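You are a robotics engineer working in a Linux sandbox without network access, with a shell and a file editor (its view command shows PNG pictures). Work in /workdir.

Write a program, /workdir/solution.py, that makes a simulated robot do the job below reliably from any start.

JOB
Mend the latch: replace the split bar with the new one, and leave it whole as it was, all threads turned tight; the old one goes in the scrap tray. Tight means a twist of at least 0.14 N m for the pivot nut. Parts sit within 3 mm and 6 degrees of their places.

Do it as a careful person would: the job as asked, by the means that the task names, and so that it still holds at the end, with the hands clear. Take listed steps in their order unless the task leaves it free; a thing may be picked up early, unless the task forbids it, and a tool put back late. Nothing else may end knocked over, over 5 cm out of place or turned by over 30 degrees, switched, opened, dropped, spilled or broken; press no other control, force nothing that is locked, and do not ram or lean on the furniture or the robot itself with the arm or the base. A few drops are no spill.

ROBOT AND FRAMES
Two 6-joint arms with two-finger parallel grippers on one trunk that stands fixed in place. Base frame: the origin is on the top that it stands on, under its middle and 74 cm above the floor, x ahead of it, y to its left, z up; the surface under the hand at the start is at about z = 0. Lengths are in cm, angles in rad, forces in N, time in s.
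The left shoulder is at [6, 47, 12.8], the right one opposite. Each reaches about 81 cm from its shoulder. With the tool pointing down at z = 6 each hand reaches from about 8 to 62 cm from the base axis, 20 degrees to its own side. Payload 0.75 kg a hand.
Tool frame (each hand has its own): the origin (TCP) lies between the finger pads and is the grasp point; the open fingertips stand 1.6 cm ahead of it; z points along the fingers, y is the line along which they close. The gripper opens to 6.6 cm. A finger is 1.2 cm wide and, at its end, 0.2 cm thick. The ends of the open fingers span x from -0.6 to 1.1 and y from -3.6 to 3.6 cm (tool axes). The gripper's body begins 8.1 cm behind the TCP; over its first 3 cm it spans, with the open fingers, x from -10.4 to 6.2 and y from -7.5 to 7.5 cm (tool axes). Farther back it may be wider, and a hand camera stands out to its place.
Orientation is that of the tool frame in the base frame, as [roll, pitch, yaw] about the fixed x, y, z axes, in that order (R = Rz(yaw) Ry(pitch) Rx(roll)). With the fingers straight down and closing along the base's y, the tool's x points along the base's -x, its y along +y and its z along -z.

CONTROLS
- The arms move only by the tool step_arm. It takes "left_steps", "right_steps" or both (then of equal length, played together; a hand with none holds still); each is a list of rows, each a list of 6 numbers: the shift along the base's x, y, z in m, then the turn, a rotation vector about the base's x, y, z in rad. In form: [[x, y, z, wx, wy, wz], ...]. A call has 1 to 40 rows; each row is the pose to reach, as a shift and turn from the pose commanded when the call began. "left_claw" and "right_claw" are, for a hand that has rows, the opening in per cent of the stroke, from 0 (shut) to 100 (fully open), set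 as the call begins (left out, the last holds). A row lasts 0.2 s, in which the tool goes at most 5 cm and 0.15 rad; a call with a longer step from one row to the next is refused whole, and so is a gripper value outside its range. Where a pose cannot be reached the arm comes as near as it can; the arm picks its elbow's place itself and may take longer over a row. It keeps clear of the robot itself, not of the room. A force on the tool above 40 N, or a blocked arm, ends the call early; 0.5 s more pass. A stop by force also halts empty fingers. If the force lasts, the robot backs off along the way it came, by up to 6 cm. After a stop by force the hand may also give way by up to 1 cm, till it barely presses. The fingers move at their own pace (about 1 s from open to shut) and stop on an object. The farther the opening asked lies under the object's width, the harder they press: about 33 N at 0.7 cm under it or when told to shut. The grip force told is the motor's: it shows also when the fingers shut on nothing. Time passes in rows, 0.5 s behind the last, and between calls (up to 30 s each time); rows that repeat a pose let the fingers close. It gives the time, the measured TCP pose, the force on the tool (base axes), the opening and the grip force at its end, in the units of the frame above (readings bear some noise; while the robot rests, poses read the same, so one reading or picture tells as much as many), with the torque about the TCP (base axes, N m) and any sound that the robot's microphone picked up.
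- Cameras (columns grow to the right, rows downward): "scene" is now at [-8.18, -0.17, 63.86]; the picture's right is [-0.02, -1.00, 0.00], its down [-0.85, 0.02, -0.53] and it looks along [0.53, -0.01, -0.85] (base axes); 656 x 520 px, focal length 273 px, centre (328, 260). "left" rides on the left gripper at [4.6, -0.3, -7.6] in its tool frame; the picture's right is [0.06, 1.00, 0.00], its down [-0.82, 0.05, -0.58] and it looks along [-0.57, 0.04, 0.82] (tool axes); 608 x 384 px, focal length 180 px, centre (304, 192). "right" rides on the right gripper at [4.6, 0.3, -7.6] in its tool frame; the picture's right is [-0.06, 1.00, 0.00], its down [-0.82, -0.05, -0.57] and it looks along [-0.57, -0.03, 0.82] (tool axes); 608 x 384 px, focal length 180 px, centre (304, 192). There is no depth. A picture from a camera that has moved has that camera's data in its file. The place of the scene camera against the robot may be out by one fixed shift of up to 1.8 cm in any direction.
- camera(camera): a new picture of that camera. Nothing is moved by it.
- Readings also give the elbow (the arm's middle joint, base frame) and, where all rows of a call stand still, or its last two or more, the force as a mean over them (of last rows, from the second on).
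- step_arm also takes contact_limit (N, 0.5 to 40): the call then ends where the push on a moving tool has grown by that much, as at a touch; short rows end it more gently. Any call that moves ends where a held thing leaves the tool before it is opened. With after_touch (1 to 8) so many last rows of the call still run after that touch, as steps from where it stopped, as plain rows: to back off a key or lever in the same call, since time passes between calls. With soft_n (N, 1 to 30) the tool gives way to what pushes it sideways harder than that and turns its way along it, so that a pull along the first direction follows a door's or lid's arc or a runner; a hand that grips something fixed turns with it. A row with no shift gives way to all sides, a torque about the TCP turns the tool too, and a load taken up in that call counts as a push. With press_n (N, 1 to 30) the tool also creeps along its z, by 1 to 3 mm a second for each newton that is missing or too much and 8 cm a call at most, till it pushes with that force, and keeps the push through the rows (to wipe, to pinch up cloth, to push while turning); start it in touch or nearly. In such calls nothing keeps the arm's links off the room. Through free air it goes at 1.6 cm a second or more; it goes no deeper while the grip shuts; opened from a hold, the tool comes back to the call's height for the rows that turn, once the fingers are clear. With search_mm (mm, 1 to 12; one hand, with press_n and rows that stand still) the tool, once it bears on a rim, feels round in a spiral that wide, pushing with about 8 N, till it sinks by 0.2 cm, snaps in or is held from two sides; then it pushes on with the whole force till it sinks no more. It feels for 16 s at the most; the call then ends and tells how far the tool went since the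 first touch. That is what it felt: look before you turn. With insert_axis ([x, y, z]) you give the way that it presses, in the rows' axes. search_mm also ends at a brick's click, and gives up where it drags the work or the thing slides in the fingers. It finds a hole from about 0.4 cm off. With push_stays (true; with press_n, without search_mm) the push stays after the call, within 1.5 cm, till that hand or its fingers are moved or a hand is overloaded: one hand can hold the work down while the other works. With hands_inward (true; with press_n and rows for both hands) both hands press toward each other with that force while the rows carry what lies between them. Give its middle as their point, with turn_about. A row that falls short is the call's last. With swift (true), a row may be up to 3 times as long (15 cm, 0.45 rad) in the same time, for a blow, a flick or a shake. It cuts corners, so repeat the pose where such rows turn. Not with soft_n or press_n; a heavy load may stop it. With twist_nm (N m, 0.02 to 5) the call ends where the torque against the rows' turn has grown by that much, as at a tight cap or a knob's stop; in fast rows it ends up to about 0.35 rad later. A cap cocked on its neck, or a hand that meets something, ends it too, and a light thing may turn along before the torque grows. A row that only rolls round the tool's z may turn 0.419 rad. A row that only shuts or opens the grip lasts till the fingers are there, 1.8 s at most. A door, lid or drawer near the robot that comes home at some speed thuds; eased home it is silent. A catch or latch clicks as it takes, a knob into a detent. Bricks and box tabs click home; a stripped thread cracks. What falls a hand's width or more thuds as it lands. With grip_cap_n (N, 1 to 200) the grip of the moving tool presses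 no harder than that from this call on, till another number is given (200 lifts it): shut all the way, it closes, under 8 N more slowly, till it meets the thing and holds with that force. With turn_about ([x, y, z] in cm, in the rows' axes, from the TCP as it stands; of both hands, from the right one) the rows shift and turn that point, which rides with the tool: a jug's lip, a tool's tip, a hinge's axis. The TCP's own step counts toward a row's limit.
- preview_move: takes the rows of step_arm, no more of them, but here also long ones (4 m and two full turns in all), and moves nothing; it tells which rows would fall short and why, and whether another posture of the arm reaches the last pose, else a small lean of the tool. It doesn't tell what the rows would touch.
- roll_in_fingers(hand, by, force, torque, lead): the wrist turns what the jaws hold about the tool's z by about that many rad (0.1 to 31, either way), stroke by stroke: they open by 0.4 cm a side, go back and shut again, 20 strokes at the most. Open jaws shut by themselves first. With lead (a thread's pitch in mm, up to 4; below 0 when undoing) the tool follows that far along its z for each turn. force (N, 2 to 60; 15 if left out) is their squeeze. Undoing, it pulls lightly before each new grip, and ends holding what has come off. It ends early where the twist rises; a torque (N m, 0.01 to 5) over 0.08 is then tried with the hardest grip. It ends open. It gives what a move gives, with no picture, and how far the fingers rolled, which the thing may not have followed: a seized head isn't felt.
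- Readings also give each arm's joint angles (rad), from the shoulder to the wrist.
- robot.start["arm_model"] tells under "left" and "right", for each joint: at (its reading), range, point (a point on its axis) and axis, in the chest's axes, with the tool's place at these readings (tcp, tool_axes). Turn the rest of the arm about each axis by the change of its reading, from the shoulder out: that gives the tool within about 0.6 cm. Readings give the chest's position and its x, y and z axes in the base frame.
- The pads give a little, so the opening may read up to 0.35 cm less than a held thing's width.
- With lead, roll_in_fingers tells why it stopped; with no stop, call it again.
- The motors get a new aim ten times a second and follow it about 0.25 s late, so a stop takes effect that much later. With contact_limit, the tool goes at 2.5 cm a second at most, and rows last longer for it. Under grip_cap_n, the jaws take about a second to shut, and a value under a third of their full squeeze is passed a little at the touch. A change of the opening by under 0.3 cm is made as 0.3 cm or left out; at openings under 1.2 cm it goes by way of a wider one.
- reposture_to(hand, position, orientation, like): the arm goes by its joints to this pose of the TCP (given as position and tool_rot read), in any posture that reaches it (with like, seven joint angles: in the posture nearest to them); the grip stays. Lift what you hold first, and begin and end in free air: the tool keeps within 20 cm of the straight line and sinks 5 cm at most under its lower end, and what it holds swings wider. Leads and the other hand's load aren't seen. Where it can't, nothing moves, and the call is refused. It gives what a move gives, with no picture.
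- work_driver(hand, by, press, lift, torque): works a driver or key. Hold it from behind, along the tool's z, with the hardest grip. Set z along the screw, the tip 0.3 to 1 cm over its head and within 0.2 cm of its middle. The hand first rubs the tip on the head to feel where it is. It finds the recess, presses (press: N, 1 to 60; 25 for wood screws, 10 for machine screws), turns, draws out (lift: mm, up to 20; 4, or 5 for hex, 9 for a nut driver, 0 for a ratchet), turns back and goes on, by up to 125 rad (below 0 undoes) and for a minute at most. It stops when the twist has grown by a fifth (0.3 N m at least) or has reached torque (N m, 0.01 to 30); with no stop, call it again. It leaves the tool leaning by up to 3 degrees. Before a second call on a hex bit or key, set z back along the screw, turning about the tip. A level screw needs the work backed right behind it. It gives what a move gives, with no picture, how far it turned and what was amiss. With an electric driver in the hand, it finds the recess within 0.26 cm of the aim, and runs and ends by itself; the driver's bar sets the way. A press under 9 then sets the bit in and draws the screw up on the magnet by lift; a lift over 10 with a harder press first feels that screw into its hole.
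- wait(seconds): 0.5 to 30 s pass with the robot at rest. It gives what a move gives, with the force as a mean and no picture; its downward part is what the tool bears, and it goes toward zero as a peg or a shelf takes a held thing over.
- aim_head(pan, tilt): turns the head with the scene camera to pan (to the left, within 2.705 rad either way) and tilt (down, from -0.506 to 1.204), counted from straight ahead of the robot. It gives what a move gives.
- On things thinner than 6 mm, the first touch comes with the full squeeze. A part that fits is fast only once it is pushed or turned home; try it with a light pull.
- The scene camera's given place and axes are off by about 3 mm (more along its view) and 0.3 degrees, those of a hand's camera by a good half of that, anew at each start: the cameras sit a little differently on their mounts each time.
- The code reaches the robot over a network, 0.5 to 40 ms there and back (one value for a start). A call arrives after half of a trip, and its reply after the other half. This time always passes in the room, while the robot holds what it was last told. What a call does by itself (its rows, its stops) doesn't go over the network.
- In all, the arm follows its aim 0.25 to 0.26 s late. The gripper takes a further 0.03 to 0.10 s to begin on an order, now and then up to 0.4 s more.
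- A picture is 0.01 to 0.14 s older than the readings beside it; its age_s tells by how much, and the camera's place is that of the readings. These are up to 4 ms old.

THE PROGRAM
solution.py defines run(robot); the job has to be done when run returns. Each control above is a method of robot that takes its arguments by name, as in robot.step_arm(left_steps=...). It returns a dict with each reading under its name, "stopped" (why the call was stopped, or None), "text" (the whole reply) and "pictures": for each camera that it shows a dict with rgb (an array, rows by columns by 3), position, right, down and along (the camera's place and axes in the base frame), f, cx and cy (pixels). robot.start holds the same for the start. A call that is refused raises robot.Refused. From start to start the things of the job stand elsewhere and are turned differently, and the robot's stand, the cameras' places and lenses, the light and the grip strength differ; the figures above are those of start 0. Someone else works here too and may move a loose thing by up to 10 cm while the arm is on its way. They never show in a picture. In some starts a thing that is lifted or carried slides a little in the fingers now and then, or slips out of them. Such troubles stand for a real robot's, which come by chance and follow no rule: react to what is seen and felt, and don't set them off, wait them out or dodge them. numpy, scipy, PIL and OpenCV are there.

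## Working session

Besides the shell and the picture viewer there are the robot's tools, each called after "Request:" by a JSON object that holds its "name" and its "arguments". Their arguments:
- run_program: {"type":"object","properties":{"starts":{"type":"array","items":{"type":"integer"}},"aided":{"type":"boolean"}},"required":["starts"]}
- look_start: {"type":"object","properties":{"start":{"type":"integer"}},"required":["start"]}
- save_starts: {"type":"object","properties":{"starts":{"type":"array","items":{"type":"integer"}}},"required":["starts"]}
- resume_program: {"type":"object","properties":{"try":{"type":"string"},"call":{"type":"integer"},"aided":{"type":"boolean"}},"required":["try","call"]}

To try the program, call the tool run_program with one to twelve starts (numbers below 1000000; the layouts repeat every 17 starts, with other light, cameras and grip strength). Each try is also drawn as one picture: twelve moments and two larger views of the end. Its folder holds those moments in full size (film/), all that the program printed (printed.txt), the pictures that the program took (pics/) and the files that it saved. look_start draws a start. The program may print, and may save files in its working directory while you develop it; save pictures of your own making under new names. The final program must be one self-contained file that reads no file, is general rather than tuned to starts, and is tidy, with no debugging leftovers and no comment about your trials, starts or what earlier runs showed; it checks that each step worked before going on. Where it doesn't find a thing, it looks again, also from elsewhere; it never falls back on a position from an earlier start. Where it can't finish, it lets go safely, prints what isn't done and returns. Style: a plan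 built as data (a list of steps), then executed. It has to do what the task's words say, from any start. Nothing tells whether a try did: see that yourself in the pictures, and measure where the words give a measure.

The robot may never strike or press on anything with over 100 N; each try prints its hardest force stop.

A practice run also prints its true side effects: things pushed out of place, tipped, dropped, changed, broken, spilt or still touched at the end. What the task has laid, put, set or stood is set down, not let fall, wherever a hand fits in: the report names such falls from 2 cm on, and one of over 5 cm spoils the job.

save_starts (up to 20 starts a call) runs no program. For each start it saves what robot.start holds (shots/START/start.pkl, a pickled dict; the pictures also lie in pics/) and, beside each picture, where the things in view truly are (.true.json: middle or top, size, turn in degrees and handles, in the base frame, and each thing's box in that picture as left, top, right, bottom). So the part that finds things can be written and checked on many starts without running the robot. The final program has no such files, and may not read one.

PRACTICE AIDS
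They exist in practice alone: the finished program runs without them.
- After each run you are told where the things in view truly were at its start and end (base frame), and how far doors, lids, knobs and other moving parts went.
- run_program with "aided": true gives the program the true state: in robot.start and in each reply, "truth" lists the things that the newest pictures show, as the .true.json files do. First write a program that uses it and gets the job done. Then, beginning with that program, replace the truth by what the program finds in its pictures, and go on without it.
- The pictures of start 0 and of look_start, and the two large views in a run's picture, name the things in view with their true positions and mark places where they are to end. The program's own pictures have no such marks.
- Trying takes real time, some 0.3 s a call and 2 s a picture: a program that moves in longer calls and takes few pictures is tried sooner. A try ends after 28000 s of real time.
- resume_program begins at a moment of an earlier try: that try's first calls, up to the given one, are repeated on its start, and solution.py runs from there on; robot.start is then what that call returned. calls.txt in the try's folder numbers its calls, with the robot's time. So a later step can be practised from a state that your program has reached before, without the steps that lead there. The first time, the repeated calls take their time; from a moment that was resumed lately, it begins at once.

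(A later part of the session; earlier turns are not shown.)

```bash
cd /workdir && cat src/g_skills.py src/h_plan.py
```

```text
# ---------------------------------------------------------------- handling

SWING = 5.7 * DEG  # here the bar is out from under the keeper, and still short of the staple's pin
SWEEP = 2.75  # the wrist turns the nut from this far on one side to as far on the other
STROKE_RISE = 0.11  # how far the nut travels in one such sweep
NUT_FREE = 4.4  # the height of the nut's underside where the thread ends


class Handler(Bench):
    """Taking, carrying, laying and fitting parts."""

    def __init__(self, robot):
        super().__init__(robot)
        self.router = Router(self)

    def look(self, hand):
        """At the latch: learn where the hand and what it holds truly are."""
        picture = hand.picture()
        if not self.sight_board(hand, picture):
            raise Mishap("the latch board is not in sight")
        if hand.held and not self.sight_held(hand, picture):
            raise Mishap(f"the {hand.held} is not in sight")

    def nut_grip(self, hand, roll, height):
        """The tool's pose on the nut at this height on the stud, with the wrist at this turn."""
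        stud = self.places["board"][:3, 3]
        return downward(*stud[:2], height + NUT_GRIP, hand.bearing(stud) + roll)

    def true_up(self, hand):
        """Look at the board with the wrist at three turns; the error that turns along is the camera's."""
        axes, errors = [], []
        self.travel(hand, self.nut_grip(hand, 0, 9), OPENINGS["nut"])
        for roll in (-2.1, 2.1, 0):
            hand.spin(roll - hand.roll(hand.tool))
            self.look(hand)
            axes.append(hand.tool[:3, :3])
            errors.append(hand.error[:3].copy())
        hand.error[:3] = np.mean(errors, axis=0)
        hand.mount_error = np.einsum("nij,ni->j", axes, errors - hand.error[:3]) / len(axes)

    def take(self, hand, name, grip):
        """Look at a part on the way down to it, and shut the fingers on it."""
        self.router.failed_grips.append((hand, grip.tobytes()))
        if name == "nut" and not hand.mount_error.any():
            self.true_up(hand)
        self.travel(hand, shifted(self.places[name] @ grip, UP * 6), OPENINGS[name])
        for height, doubt in ((3.5, 1.0), (0, 0.4)):
            if name in self.fitted:
                self.look(hand)
            elif self.sight_part(hand, name, doubt) > 1 + 2.5 * doubt:
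                raise Mishap(f"the {name} has moved")
            goal = shifted(self.places[name] @ grip, UP * height)
            if not height and hand.move(goal, contact_limit=12):
                goal = raised(goal, hand.tool[2, 3] + 0.2)
            hand.settle(goal, 0.25)
        if (hand.tool - self.places[name] @ grip)[2, 3] > 0.8:
            raise Mishap(f"the fingers met something on their way to the {name}")
        self.grasp(hand, name, grip)
        self.router.failed_grips.clear()

    def grasp(self, hand, name, grip):
        """Shut the fingers, which centres the part between them and squares it to the pads."""
        if name == "nut":
            hand.approach(self.places[name] @ grip)
        hand.jaws(0)
        if abs(hand.width / WIDTHS[name] - 1) > 0.18:
            hand.jaws(OPENINGS[name])
            raise Mishap(f"the fingers did not get hold of the {name}")
        miss = difference(inverse(hand.tool) @ self.places[name] @ grip, np.eye(4))
        hand.held, hand.hold = name, displaced(np.eye(4), miss * (1, 0, 1, 0, 1, 0)) @ inverse(grip)

    def release(self, hand, rise=0.0):
        name = hand.held
        self.places[name], hand.held = self.place(name), None
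        hand.jaws(OPENINGS[name])
        if rise and hand.move(shifted(hand.tool, UP * rise)):
            raise Mishap(f"the fingers did not come clear of the {name}")

    def bring(self, hand, place, tolerance):
        """Close in on a pose for the held part."""
        hand.settle(place @ inverse(hand.hold), tolerance)

    def lift(self, hand):
        """Raise the held part straight up to its carrying height, and hold it level."""
        name, start = hand.held, hand.tool
        rise = CARRY_HEIGHT[name] - self.place(name)[2, 3]
        if rise > 0.5 and (hand.move(shifted(start, UP * rise), stride=0.6, contact_limit=20)
                           or hand.force[2] < -1.5 * BEARING):
            hand.move(start, stride=0.6)
            self.release(hand)
            raise Mishap(f"the {name} is caught")
        self.fitted.discard(name)
        picture = hand.picture()
        self.sight_board(hand, picture)
        if not self.sight_held(hand, picture):
            raise Mishap(f"the {name} is not in sight")
        place = self.place(name)
        level = flat(*place[:2, 3], CARRY_HEIGHT[name], heading(place))
        if apply(place, MODELS[name].corners)[:, 2].min() < CARRY_HEIGHT[name] - 1.3:
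            if hand.move(level @ inverse(hand.hold), contact_limit=20):
                raise Mishap(f"the {name} does not come free")

    def carry(self, hand, target):
        """Take the held part to above a pose."""
        if hand.follow(self.router.route(hand, raised(target, CARRY_HEIGHT[hand.held]))):
            raise Mishap(f"the {hand.held} did not get through")

    def lay(self, hand, target):
        """Set the held part down, let go, and see how it lies."""
        name = hand.held
        picture = hand.picture()
        self.sight_board(hand, picture)
        self.sight_held(hand, picture)
        self.bring(hand, shifted(target, UP * 3), 0.3)
        for _ in range(2):
            hand.move(shifted(target @ inverse(hand.hold), -UP * 0.9), stride=0.5, contact_limit=8)
            if (hand.tool - target @ inverse(hand.hold))[2, 3] < 0.8:
                break
        else:
            raise Mishap(f"something is in the way of the {name}")
        spot = self.place(name) @ middle(name)
        self.release(hand, 5)
        self.places[name] = flat(*spot[:2, 3], target[2, 3], heading(spot)) @ inverse(middle(name))
        self.sight_part(hand, name, 0.6)

    def fetch(self, name, targets, purpose):
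        """Bring a part to above one of the targets, by a stopover if need be; give hand and target."""
        self.locate(name)
        for _ in range(3):
            hand = self.holder(name)
            if not hand:
                hand, grip, _ = self.router.next_leg(name, targets, purpose)
                self.take(hand, name, grip)
            if name in self.fitted and name == "nut":
                self.unscrew(hand)
            elif name in self.fitted and name.endswith("bar"):
                self.swing(hand, SWING)
            self.lift(hand)
            target = self.router.next_leg(name, targets, purpose)[2]
            self.carry(hand, target)
            if any(target is one for one in targets):
                return hand, target
            self.lay(hand, target)
        raise Mishap(f"the {name} could not be brought to its place")

    def swing(self, hand, angle):
        """Turn the held bar about the stud."""
        for _ in range(5):
            self.look(hand)
            miss = angle - heading(self.on_board(hand.held))
            if abs(miss) < 0.5 * DEG:
                return
            if self.nudge(hand, miss):
                break
        raise Mishap(f"the {hand.held} does not swing")

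    def nudge(self, hand, angle):
        goal = turned(hand.tool, UP * angle, self.places["board"][:3, 3])
        return hand.follow(hand.path(hand.tool, goal, swing=0.02))

    def insert(self, hand, seat, rim, slack):
        """Work the held part down its stud or pins, whose tops stand `rim` above its seat."""
        self.look(hand)
        self.bring(hand, shifted(seat, UP * (rim + 1.2)), 0.5)
        self.look(hand)
        hand.approach(shifted(seat, UP * (rim + 0.45)) @ inverse(hand.hold))
        aim, shoves = hand.tool[2, 3], 0
        while shoves < 7 and aim > (seat @ inverse(hand.hold))[2, 3] - 1.5:
            if hand.tool[2, 3] - aim < 0.27:
                hand.command([[0, 0, -0.125, 0, 0, 0], [0, 0, -0.25, 0, 0, 0]])
                aim -= 0.25
                continue
            self.look(hand)
            place = self.place(hand.held)
            miss = difference(seat, place)
            if miss[2] > -slack and norm(miss[:2]) < 0.3:
                return
            if hand.held.endswith("bar") and norm(miss[3:5]) > 1.5 * DEG:
                hand.move(turned(hand.tool, miss[3:], place[:3, 3]))
                aim = hand.tool[2, 3]
            else:
                hand.shove(miss[:2], 0.7 + 0.12 * shoves)
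            shoves += 1
        raise Mishap(f"the {hand.held} does not go on")

    def comes_off(self, hand):
        """Try the held part with a light pull."""
        height = hand.tool[2, 3]
        for _ in range(3):
            hand.command(np.zeros((5, 6)), press_n=4, insert_axis=[0, 0, 1])
            if hand.tool[2, 3] - height > 0.7:
                return True
            if hand.force[2] < -9:
                break
        return False

    def regrip(self, hand, roll, height):
        """Let go of the nut, turn the wrist back and take hold again."""
        self.release(hand, 0.8)
        hand.spin(roll - hand.roll(hand.tool))
        grip = grips("nut", "move")[0]
        self.places["nut"] = self.nut_grip(hand, roll, height) @ inverse(grip)
        self.grasp(hand, "nut", grip)

    def unscrew(self, hand):
        """Turn the held nut back, sweep by sweep, till it lifts off."""
        height = self.place("nut")[2, 3]
        for _ in range(14):
            angle = SWEEP - hand.roll(hand.tool)
            hand.spin(angle)
            height = min(height + STROKE_RISE * angle / (2 * SWEEP), NUT_FREE)
            if height > NUT_FREE - 0.25 and self.comes_off(hand):
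                return
            self.regrip(hand, -SWEEP, height)
        raise Mishap("the nut does not come off")

    # After a mishap.

    def put_down(self, hand):
        """Get a part out of the fingers: on a free spot if it can be carried there, else where it is."""
        name = hand.held
        try:
            if name not in self.fitted:
                self.lift(hand)
                spot = self.router.next_leg(name, [], "move")[2]
                self.carry(hand, spot)
                self.lay(hand, spot)
        except Mishap:
            if hand.held and not hand.emptied:
                hand.move(shifted(hand.tool, -UP * hand.tool[2, 3]), stride=0.5, contact_limit=10)
        if hand.held:
            self.release(hand)
            if name not in self.fitted:
                self.forget(name)

    def recover(self, let_go):
        """Note what has slipped away, lay down what is held if so asked, and raise the empty hands."""
        for hand in self.hands:
            if hand.emptied:
                name = hand.held
                self.release(hand)
                self.forget(name)
            if hand.held and let_go:
                self.put_down(hand)
            if not hand.held and hand.tool[2, 3] < TRAVEL_HEIGHT - 1:
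                hand.move(raised(hand.tool, TRAVEL_HEIGHT))

# ---------------------------------------------------------------- the job

ASIDE = {"nut": flat(-4.4, 2.4, BOARD_TOP), "staple": flat(-5.4, -13, BOARD_TOP, np.pi / 2)}
TRAY_FLOOR = 0.4
TRAY_HALF = np.array([4.9, 14.9])
AJAR = 2.3 * DEG  # here the bar lies midway between the staple's legs
TIGHT = 0.14  # N m
WRIST_FRICTION = 0.12  # N m


class Mender(Handler):
    """The steps of the job. Each checks its result, and can be begun again after a mishap."""

    def put_aside(self, name):
        hand, target = self.fetch(name, turnings(name, self.places["board"] @ ASIDE[name]), "move")
        self.lay(hand, target)

    def in_tray(self):
        place = inverse(self.places["tray"]) @ self.place("old bar")
        points = footprint("old bar", place, 0)
        return np.all(np.abs(points[:, :2]) < TRAY_HALF + 0.5) and points[:, 2].max() < 2

    def scrap(self):
        self.locate("tray")
        self.locate("old bar")
        if self.holder("old bar") or not self.in_tray():
            bed = flat(0, 0, TRAY_FLOOR)
            targets = [place @ inverse(middle("old bar"))
                       for place in turnings("tray", self.places["tray"] @ bed)]
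            hand, target = self.fetch("old bar", targets, "move")
            target = inverse(self.places["tray"]) @ target
            if self.sight_part(hand, "tray") > 4:
                raise Mishap("the tray has moved")
            self.lay(hand, self.places["tray"] @ target)
        if not self.in_tray():
            raise Mishap("the old bar does not lie in the tray")

    def check_seated(self, hand, name, play):
        """Look at a part that was let go on the latch, and make sure that it is in its place."""
        self.sight_part(hand, name, 0.3)
        across, upward = self.unseated(name)
        if across > 0.5:
            self.fitted.discard(name)
        if across > 0.35 or upward > play:
            raise Mishap(f"the {name} does not sit in its place")

    def fit_bar(self):
        seat = self.places["board"] @ SEATS["new bar"] @ flat(0, 0, 0, SWING)
        hand, _ = self.fetch("new bar", [seat], "mount")
        self.insert(hand, seat, rim=2.5, slack=0.2)
        self.fitted.add("new bar")
        hand.command([[0, 0, 0.5, 0, 0, 0]])
        self.swing(hand, AJAR)
        self.release(hand, 5)
        self.check_seated(hand, "new bar", 0.4)

    def bar_off(self, angle):
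        return abs(heading(self.on_board("new bar")) - angle)

    def turn_bar(self, angle, beyond=0.0):
        """Swing the new bar on its stud to an angle, and lean on it a little beyond if so asked."""
        hand = self.holder("new bar")
        if not hand:
            takings = [(self.router.effort(one, "new bar", self.places["new bar"], grip), one, grip)
                       for one in self.hands for grip in (bar_grip(5.5), bar_grip(7))]
            _, hand, grip = min(takings, key=lambda taking: taking[0])
            self.take(hand, "new bar", grip)
        self.swing(hand, angle)
        if beyond:
            self.nudge(hand, beyond)
        self.release(hand, 5)
        self.check_seated(hand, "new bar", 0.4)

    def fit_staple(self):
        self.locate("new bar")
        if self.holder("new bar") or self.bar_off(AJAR) > 1.6 * DEG:
            if self.holder("staple"):
                self.put_aside("staple")
            self.turn_bar(AJAR)
        hand, seat = self.fetch("staple", [self.places["board"] @ SEATS["staple"]], "mount")
        self.sight_part(hand, "new bar", 0.3)
        if self.bar_off(AJAR) > 2 * DEG:
            raise Mishap("the new bar lies in the way of the staple")
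        hand.heard = ""
        self.insert(hand, seat, rim=1.25, slack=0.5)
        self.fitted.add("staple")
        self.release(hand, 3)
        self.places["staple"] = seat
        self.check_seated(hand, "staple", 0.7)
        self.snap_home(hand, seat)
        self.check_seated(hand, "staple", 0.4)

    def snap_home(self, hand, seat):
        """Press on the staple with the shut fingertips till it is heard to snap on."""
        grip = min(grips("staple", "mount"), key=lambda one: abs(hand.roll(seat @ one) - hand.roll(hand.tool)))
        hand.jaws(0)
        for force, draw in ((25, 1.5), (28, 2.2), (28, 0.7)):
            hand.settle(shifted(seat @ grip, UP * 1.9), 0.3)
            hand.press(force, draw)
            hand.move(shifted(seat @ grip, UP * 4))
            if hand.heard.rfind("snap") > hand.heard.rfind("pop"):
                hand.jaws(OPENINGS["staple"])
                return
        raise Mishap("the staple does not snap home")

    def close_latch(self):
        self.locate("new bar")
        self.turn_bar(0, -1 * DEG)
        if self.bar_off(0) > 0.8 * DEG:
            raise Mishap("the latch is not closed")

    def start_nut(self):
        tip = flat(*self.places["board"][:2, 3], NUT_FREE)
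        hand, _ = self.fetch("nut", turnings("nut", tip), "mount")
        hand.move(self.nut_grip(hand, SWEEP, NUT_FREE + 1.4))
        self.insert(hand, tip @ flat(0, 0, 0, heading(self.place("nut"))), rim=0.3, slack=0.15)
        self.fitted.add("nut")
        hand.spin(-SWEEP - hand.roll(hand.tool), 0.2)
        if self.comes_off(hand):
            self.fitted.discard("nut")
            raise Mishap("the nut does not catch its thread")

    def wind_home(self, hand):
        """Turn the nut on in small steps; tell whether it has come up tight."""
        twists = []
        while len(twists) < 16 and hand.roll(hand.tool) > -ROLL_LIMIT + 0.04:
            hand.spin(-0.04)
            twists.append(hand.torque[2] - WRIST_FRICTION)
            if twists[-1] > 2.5 * TIGHT:
                return True
        return len(twists) == 16 and np.median(twists[-6:]) > 1.2 * TIGHT

    def tighten_nut(self):
        self.locate("nut")
        if "nut" not in self.fitted:
            self.start_nut()
        hand = self.holder("nut")
        if not hand:
            hand, grip, _ = self.router.next_leg("nut", turnings("nut", self.places["nut"]), "mount")
            self.take(hand, "nut", grip)
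        home = SEATS["nut"][2, 3]
        height = np.clip(self.place("nut")[2, 3], home, NUT_FREE - STROKE_RISE)
        for _ in range(12):
            self.regrip(hand, SWEEP, height)
            stopped = hand.spin(-SWEEP - hand.roll(hand.tool), 0.145, twist_nm=0.08)
            height = max(home, height - STROKE_RISE)
            if stopped and self.wind_home(hand):
                break
        else:
            self.start_nut()
            raise Mishap("the nut did not come up tight, and was started anew")
        self.release(hand, 5)
        self.places["nut"] = self.places["board"] @ SEATS["nut"]
        self.sight_part(hand, "nut", 0.3)
        if self.unseated("nut")[1] > 0.3:
            self.start_nut()
            raise Mishap("the nut was cocked, and was started anew")

    def inspect(self):
        """Look at the latch and into the tray once more, and take the hands away."""
        for name in ("new bar", "staple", "nut", "tray", "old bar"):
            self.locate(name)
        hand, _ = self.close_view((self.places["board"] @ middle("board"))[:2, 3])
        for name in ("staple", "nut", "new bar"):
            self.check_seated(hand, name, 0.4)
        if self.bar_off(0) > 1.0 * DEG:
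            self.close_latch()
            self.tighten_nut()
            raise Mishap("the latch had come open, and was closed again")
        for hand in self.hands:
            self.park(hand)


PLAN = [
    ("find the latch, the tray and the new bar", Mender.survey, ()),
    ("unscrew the pivot nut and lay it aside", Mender.put_aside, ("nut",)),
    ("pull the staple off and lay it aside", Mender.put_aside, ("staple",)),
    ("lay the split bar in the scrap tray", Mender.scrap, ()),
    ("set the new bar on the stud", Mender.fit_bar, ()),
    ("press the staple back on", Mender.fit_staple, ()),
    ("close the latch", Mender.close_latch, ()),
    ("start the pivot nut on its thread", Mender.start_nut, ()),
    ("turn the pivot nut tight", Mender.tighten_nut, ()),
    ("look the work over and take the hands clear", Mender.inspect, ()),
]
ATTEMPTS = 8


def succeeds(mender, action, *arguments):
    try:
        action(mender, *arguments)
        return True
    except (Mishap, mender.robot.Refused) as mishap:
        print("Mishap:", mishap)
        return False


def carry_out(mender, action, arguments):
    """Try a step till it works; every third time, begin again with empty hands."""
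    for attempt in range(1, ATTEMPTS + 1):
        if succeeds(mender, action, *arguments):
            return True
        succeeds(mender, Mender.recover, attempt % 3 == 0)
    return False


def run(robot):
    mender = Mender(robot)
    for number, (title, action, arguments) in enumerate(PLAN):
        if not carry_out(mender, action, arguments):
            succeeds(mender, Mender.recover, True)
            for hand in mender.hands:
                succeeds(mender, Mender.park, hand)
            print("Not done:", "; ".join(step[0] for step in PLAN[number:]))
            return
        print("Done:", title)
```

```bash
cd /workdir && cat dev/l.py dev/s.sh dev/full.py dev/build.py; cat dev/harness.py 2>/dev/null | head -150; ls dev runs | head -120
```

```text
#!/usr/bin/env python3
"""l.py RUN FROM TO [things,comma] [width]: the log between two call numbers, compactly"""
import sys, re, glob, os
run, a, b = sys.argv[1], int(sys.argv[2]), int(sys.argv[3])
only = sys.argv[4].split(',') if len(sys.argv) > 4 else None
width = int(sys.argv[5]) if len(sys.argv) > 5 else 190
d = sorted(glob.glob('/workdir/runs/' + run) or glob.glob('/workdir/runs/' + run + '*'))[0]
f = d + '/log.txt' if os.path.exists(d + '/log.txt') else d + '/printed.txt'
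n = 0
for l in open(f):
    m = re.match(r'#(\d+) ', l)
    if m: n = int(m.group(1))
    if not a <= n <= b or l.startswith('==='): continue
    l = re.sub(r'\s+', ' ', l.strip()).replace('[ ', '[').replace(' ]', ']').replace(', ', ',')
    l = re.sub(r'; the commanded pose.*| change .*|\((left|right) hand\)| \[\]$', '', l)
    l = re.sub(r'(\d\.\d\d)\d{4,}', r'\1', l); l = re.sub(r"'(left|right)_claw'", 'claw', l); l = l.replace('-0. ', '0 ').replace('0. ', '0 ')
    if ' camera ' in l and only:
        l = re.sub(r' (new bar|staple|nut|split bar|tray)\[[^]]*\] y\S+ t\S+', lambda m: m.group(0) if m.group(1) in only else '', l)
    if l.startswith('fit'):
        if only and 'board' not in only and ' board ' in l:
            if float(re.search(r'sup (\S+)', l).group(1)) > 0.78: continue
        l = '   ' + l
    elif not os.environ.get('T'): l = re.sub(r' T \[[^]]*\]', '', l)
    print(l[:width])
#!/bin/bash
# summary of runs
for d in "$@"; do for r in runs/$d*; do echo -n "== ${r#runs/} "; f=$r/log.txt; [ -f $f ] || f=$r/printed.txt; grep -hE "^Mishap|^!!|@@@|heard|Traceback|Error|^Not done|stopped in row.*(blocked|above|40)" $f | sed -E 's/^(#[0-9]+) .*heard: ([^]]*)\]/\1 \2/; s/^@@@ step ([0-9]+) .* OK calls ([0-9]+) real ([0-9]+) s/[\1 #\2]/;s/^@@@ step ([0-9]+) .* FAILED calls ([0-9]+) real ([0-9]+) s/[\1 FAILED #\2]/; s/Mishap: the/M:/' | cut -c1-140 | tr '\n' ' '; echo; done; done
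def run(robot):
    run_plan(robot, STATE)
"""build.py [script] [state.pkl]: concatenate src + harness + script into solution.py; 'final' leaves the harness out"""
import sys, glob, re, base64, pickle, zlib
src = '\n'.join(open(f).read() for f in sorted(glob.glob('/workdir/src/*.py')))
if sys.argv[1] == 'final':
    src = ''.join(l for l in src.splitlines(True) if 'result.debug' not in l)
else:
    state = 'None'
    if len(sys.argv) > 2:
        st = pickle.load(open(sys.argv[2], 'rb'))
        for p in st['start']['pictures'].values(): p['rgb'] = p['rgb'][:8, :8].copy()
        state = "__import__('base64').b64decode(%r)" % base64.b64encode(pickle.dumps(st))
    src += open('/workdir/dev/harness.py').read() + '\nSTATE = ' + state + '\n' + open(sys.argv[1]).read()
open('/workdir/solution.py', 'w').write(src)

# ================= development harness (not part of the final program)
import pickle as _pk, time as _time, os as _os
np.set_printoptions(precision=2, suppress=True, linewidth=200)
_log = open('log.txt', 'w', buffering=1); _print = print
def print(*a):
    _print(*a, file=_log)
    if str(a[0]).startswith(('Mishap', 'Not done', '!!')): _print('#%d' % SPY.n, *a)
NAMES = {'split bar': 'old bar', 'new bar': 'new bar', 'latch staple': 'staple', 'pivot nut': 'nut', 'scrap tray': 'tray'}
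BENCH_ = [None]; _seen = {}
def watch(truth):
    b = BENCH_[0]
    for t in truth:
        name = NAMES.get(t['name'])
        if not name or b is None: continue
        held = b.holder(name) is not None; c = np.array(t['centre']); old = _seen.get(name); _seen[name] = (c, held, t['tilt'])
        if old and not held and not old[1] and (norm(c - old[0]) > 1.6 or abs(t['tilt'] - old[2]) > 8): print('!! %s went %s -> %s tilt %s' % (name, old[0], c, t['tilt']))
class Spy:
    def __init__(s, robot, start=None, n=0):
        s._r = robot; s.start = start or robot.start; s.Refused = robot.Refused; s.n = n; s.truth = []; s.last = dict(robot.start); s.shots = 0
    def __getattr__(s, name):
        f = getattr(s._r, name)
        def call(**kw):
            rep = f(**kw); s.n += 1
            s.last.update({k: v for k, v in rep.items() if k != 'pictures'})
            if name == 'camera':
                s.truth = rep.get('truth', []); s.shots += 1; watch(s.truth)
                tr = ' '.join('%s%s y%s t%s' % (t['name'].split()[-1] if 'bar' not in t['name'] else t['name'], t['centre'], t['yaw'], t.get('tilt')) for t in s.truth if t['name'] in ('split bar', 'new bar', 'latch staple', 'pivot nut', 'scrap tray'))
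                print('#%d camera %s %s' % (s.n, kw['camera'], tr))
                d = dict(s.last); d['pictures'] = rep['pictures']; d['truth'] = s.truth
                if KEEP: _pk.dump(d, open('shot_%03d.pkl' % s.n, 'wb'))
                return rep
            h = 'left' if 'left_steps' in kw or kw.get('hand') == 'left' else 'right'
            rows = kw.get(h + '_steps')
            extra = {k: v for k, v in kw.items() if not k.endswith('_steps')}
            txt = [l for l in rep['text'].split('\n') if not l.startswith(('t:', 'left_', 'right_', 'chest', 'head ', 'left joints', 'right joints'))]
            print('#%d %s t%.0f' % (s.n, h[0] if name == 'step_arm' else name, rep.get('t', 0)), ('%dx%s' % (len(rows), np.array(rows[-1]) * (100, 100, 100, 1, 1, 1))) if rows else '', extra or '',
                  'p', rep.get(h + '_position'), 'r', rep.get(h + '_tool_rot'), 'F', rep.get(h + '_wrist_force'), 'T', rep.get(h + '_ft_torque'), 'w', rep.get(h + '_width'), [t[:330] for t in txt] or '')
            return rep
        return call
KEEP = True
SPY = None
_fit = fit
def _draw(pic, r, sc=1.5):
    im = cv2.resize(np.clip(pic.rgb[..., ::-1] - 6, 0, 255).astype('u1'), None, fx=sc, fy=sc, interpolation=cv2.INTER_CUBIC)
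    if hasattr(r, 'debug'):
        o, px, dist, st, miss = r.debug
        for p, n, d, s, m in zip(px, o.normal, dist, st, miss):
            q = (p + n * (d - m) + .5) * sc - .5
            cv2.circle(im, tuple((q * 16).astype(int)), 16, (0, 255, 0) if s > .5 and abs(m) < 1 else ((0, 0, 255) if s <= .5 else (255, 0, 255)), -1, cv2.LINE_AA, 4)
    return im
_count = [0]
def fit(picture, model, guess, pivot, spread, others=(), carried=(), **kw):
    r = _fit(picture, model, guess, pivot, spread, others, carried, **kw)
    name = [k for k, m in MODELS.items() if m is model][0]
    _count[0] += 1
    c = r.pose @ middle(name) if name != 'board' else r.pose
    print('     fit%d %s sup %.2f ext %.0f at %s yaw %.1f tilt %.1f change %s %s' % (_count[0], name, r.support, r.extent, c[:3, 3], heading(c) / DEG, tilt(c) / DEG, getattr(r, 'change', np.zeros(6))[:3], getattr(r, 'change', np.zeros(6))[3:] / DEG))
    if KEEP:
        cv2.imwrite('fit_%03d.jpg' % _count[0], _draw(picture, r))
        mn = lambda things: [([k for k, m in {**MODELS, **FINGERS}.items() if m is t][0], p) for t, p in things]
        _pk.dump((SPY.n, picture.camera, name, guess, pivot, spread, mn(others), mn(carried)), open('fit_%03d.pkl' % _count[0], 'wb'))
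    return r
def save_state(b, tag):
    st = dict(start={k: v for k, v in SPY.start.items()}, last=dict(SPY.last), n=SPY.n, bench={k: v for k, v in b.__dict__.items() if k not in ('robot', 'hands', 'router')},
              hands=[{k: v for k, v in h.__dict__.items() if k != 'robot'} for h in b.hands])
    _pk.dump(st, open('state_%03d.pkl' % SPY.n, 'wb')); print('=== state', SPY.n, tag)
def open_bench(robot, state=None):
    global SPY
    if state is None:
        SPY = Spy(robot); return Mender(SPY)
    st = _pk.loads(state)
    SPY = Spy(robot, st['start'], st['n']); SPY.last = st['last']
    b = Mender(SPY); b.__dict__.update(st['bench'])
    for h, d in zip(b.hands, st['hands']): h.__dict__.update(d)
    return b

def run_plan(robot, state=None, first=0, last=99):
    import traceback
    b = open_bench(robot, state)
    t0 = _time.time(); BENCH_[0] = b
    for number, (title, action, arguments) in list(enumerate(PLAN))[first:last]:
        ok = carry_out(b, action, arguments)
        print('@@@ step', number, title, 'OK' if ok else 'FAILED', 'calls', SPY.n, 'real %.0f s' % (_time.time() - t0))
        if not ok:
            succeeds(b, Mender.recover, True); print('Not done', title)
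            return
        save_state(b, 'after step %d' % number)
    _print('ALL DONE', [h.heard for h in b.hands])
dev:
ba.py
ba_poses.pkl
board_fits.pkl
build.py
e1.py
e2.py
e3.py
e4.py
e5.py
e6.py
e7.py
ed.py
full.py
harness.py
id.py
id2.py
id3.py
l.py
lib0.py
mont.py
n1.py
refit.py
s.sh
s1.py
s2.py
show.py
src_old1
src_v24
t1.py
t10.py
t11.py
t12.py
t2.py
t3.py
t4.py
t5.py
t6.py
t7.py
t8.py
t9.py
vt.py
x1.py
x2.py
x3.py
x4.py
x5.py
x6.py
x7.py
x8.py
x9.py
z1.py

runs:
002_start0
003_start0
004_start0
005_start0
006_start0
007_start0
008_start0
008_start1
009_start1
010_start1
011_start1
012_start1
013_start1
014_start1
015_start1
016_start1
017_start1
018_start1
019_start1
020_start1
021_start1
022_start2
022_start3
023_start10
023_start11
023_start4
023_start5
023_start6
023_start7
023_start8
023_start9
024_start10
024_start12
024_start13
024_start14
024_start15
024_start16
024_start17
024_start18
024_start19
024_start6
024_start8
024_start9
025_start14
025_start15
025_start18
025_start6
026_start9
027_start9
028_start12
028_start13
028_start14
028_start15
028_start16
028_start18
028_start20
028_start24
028_start28
028_start6
028_start8
028_start9
```

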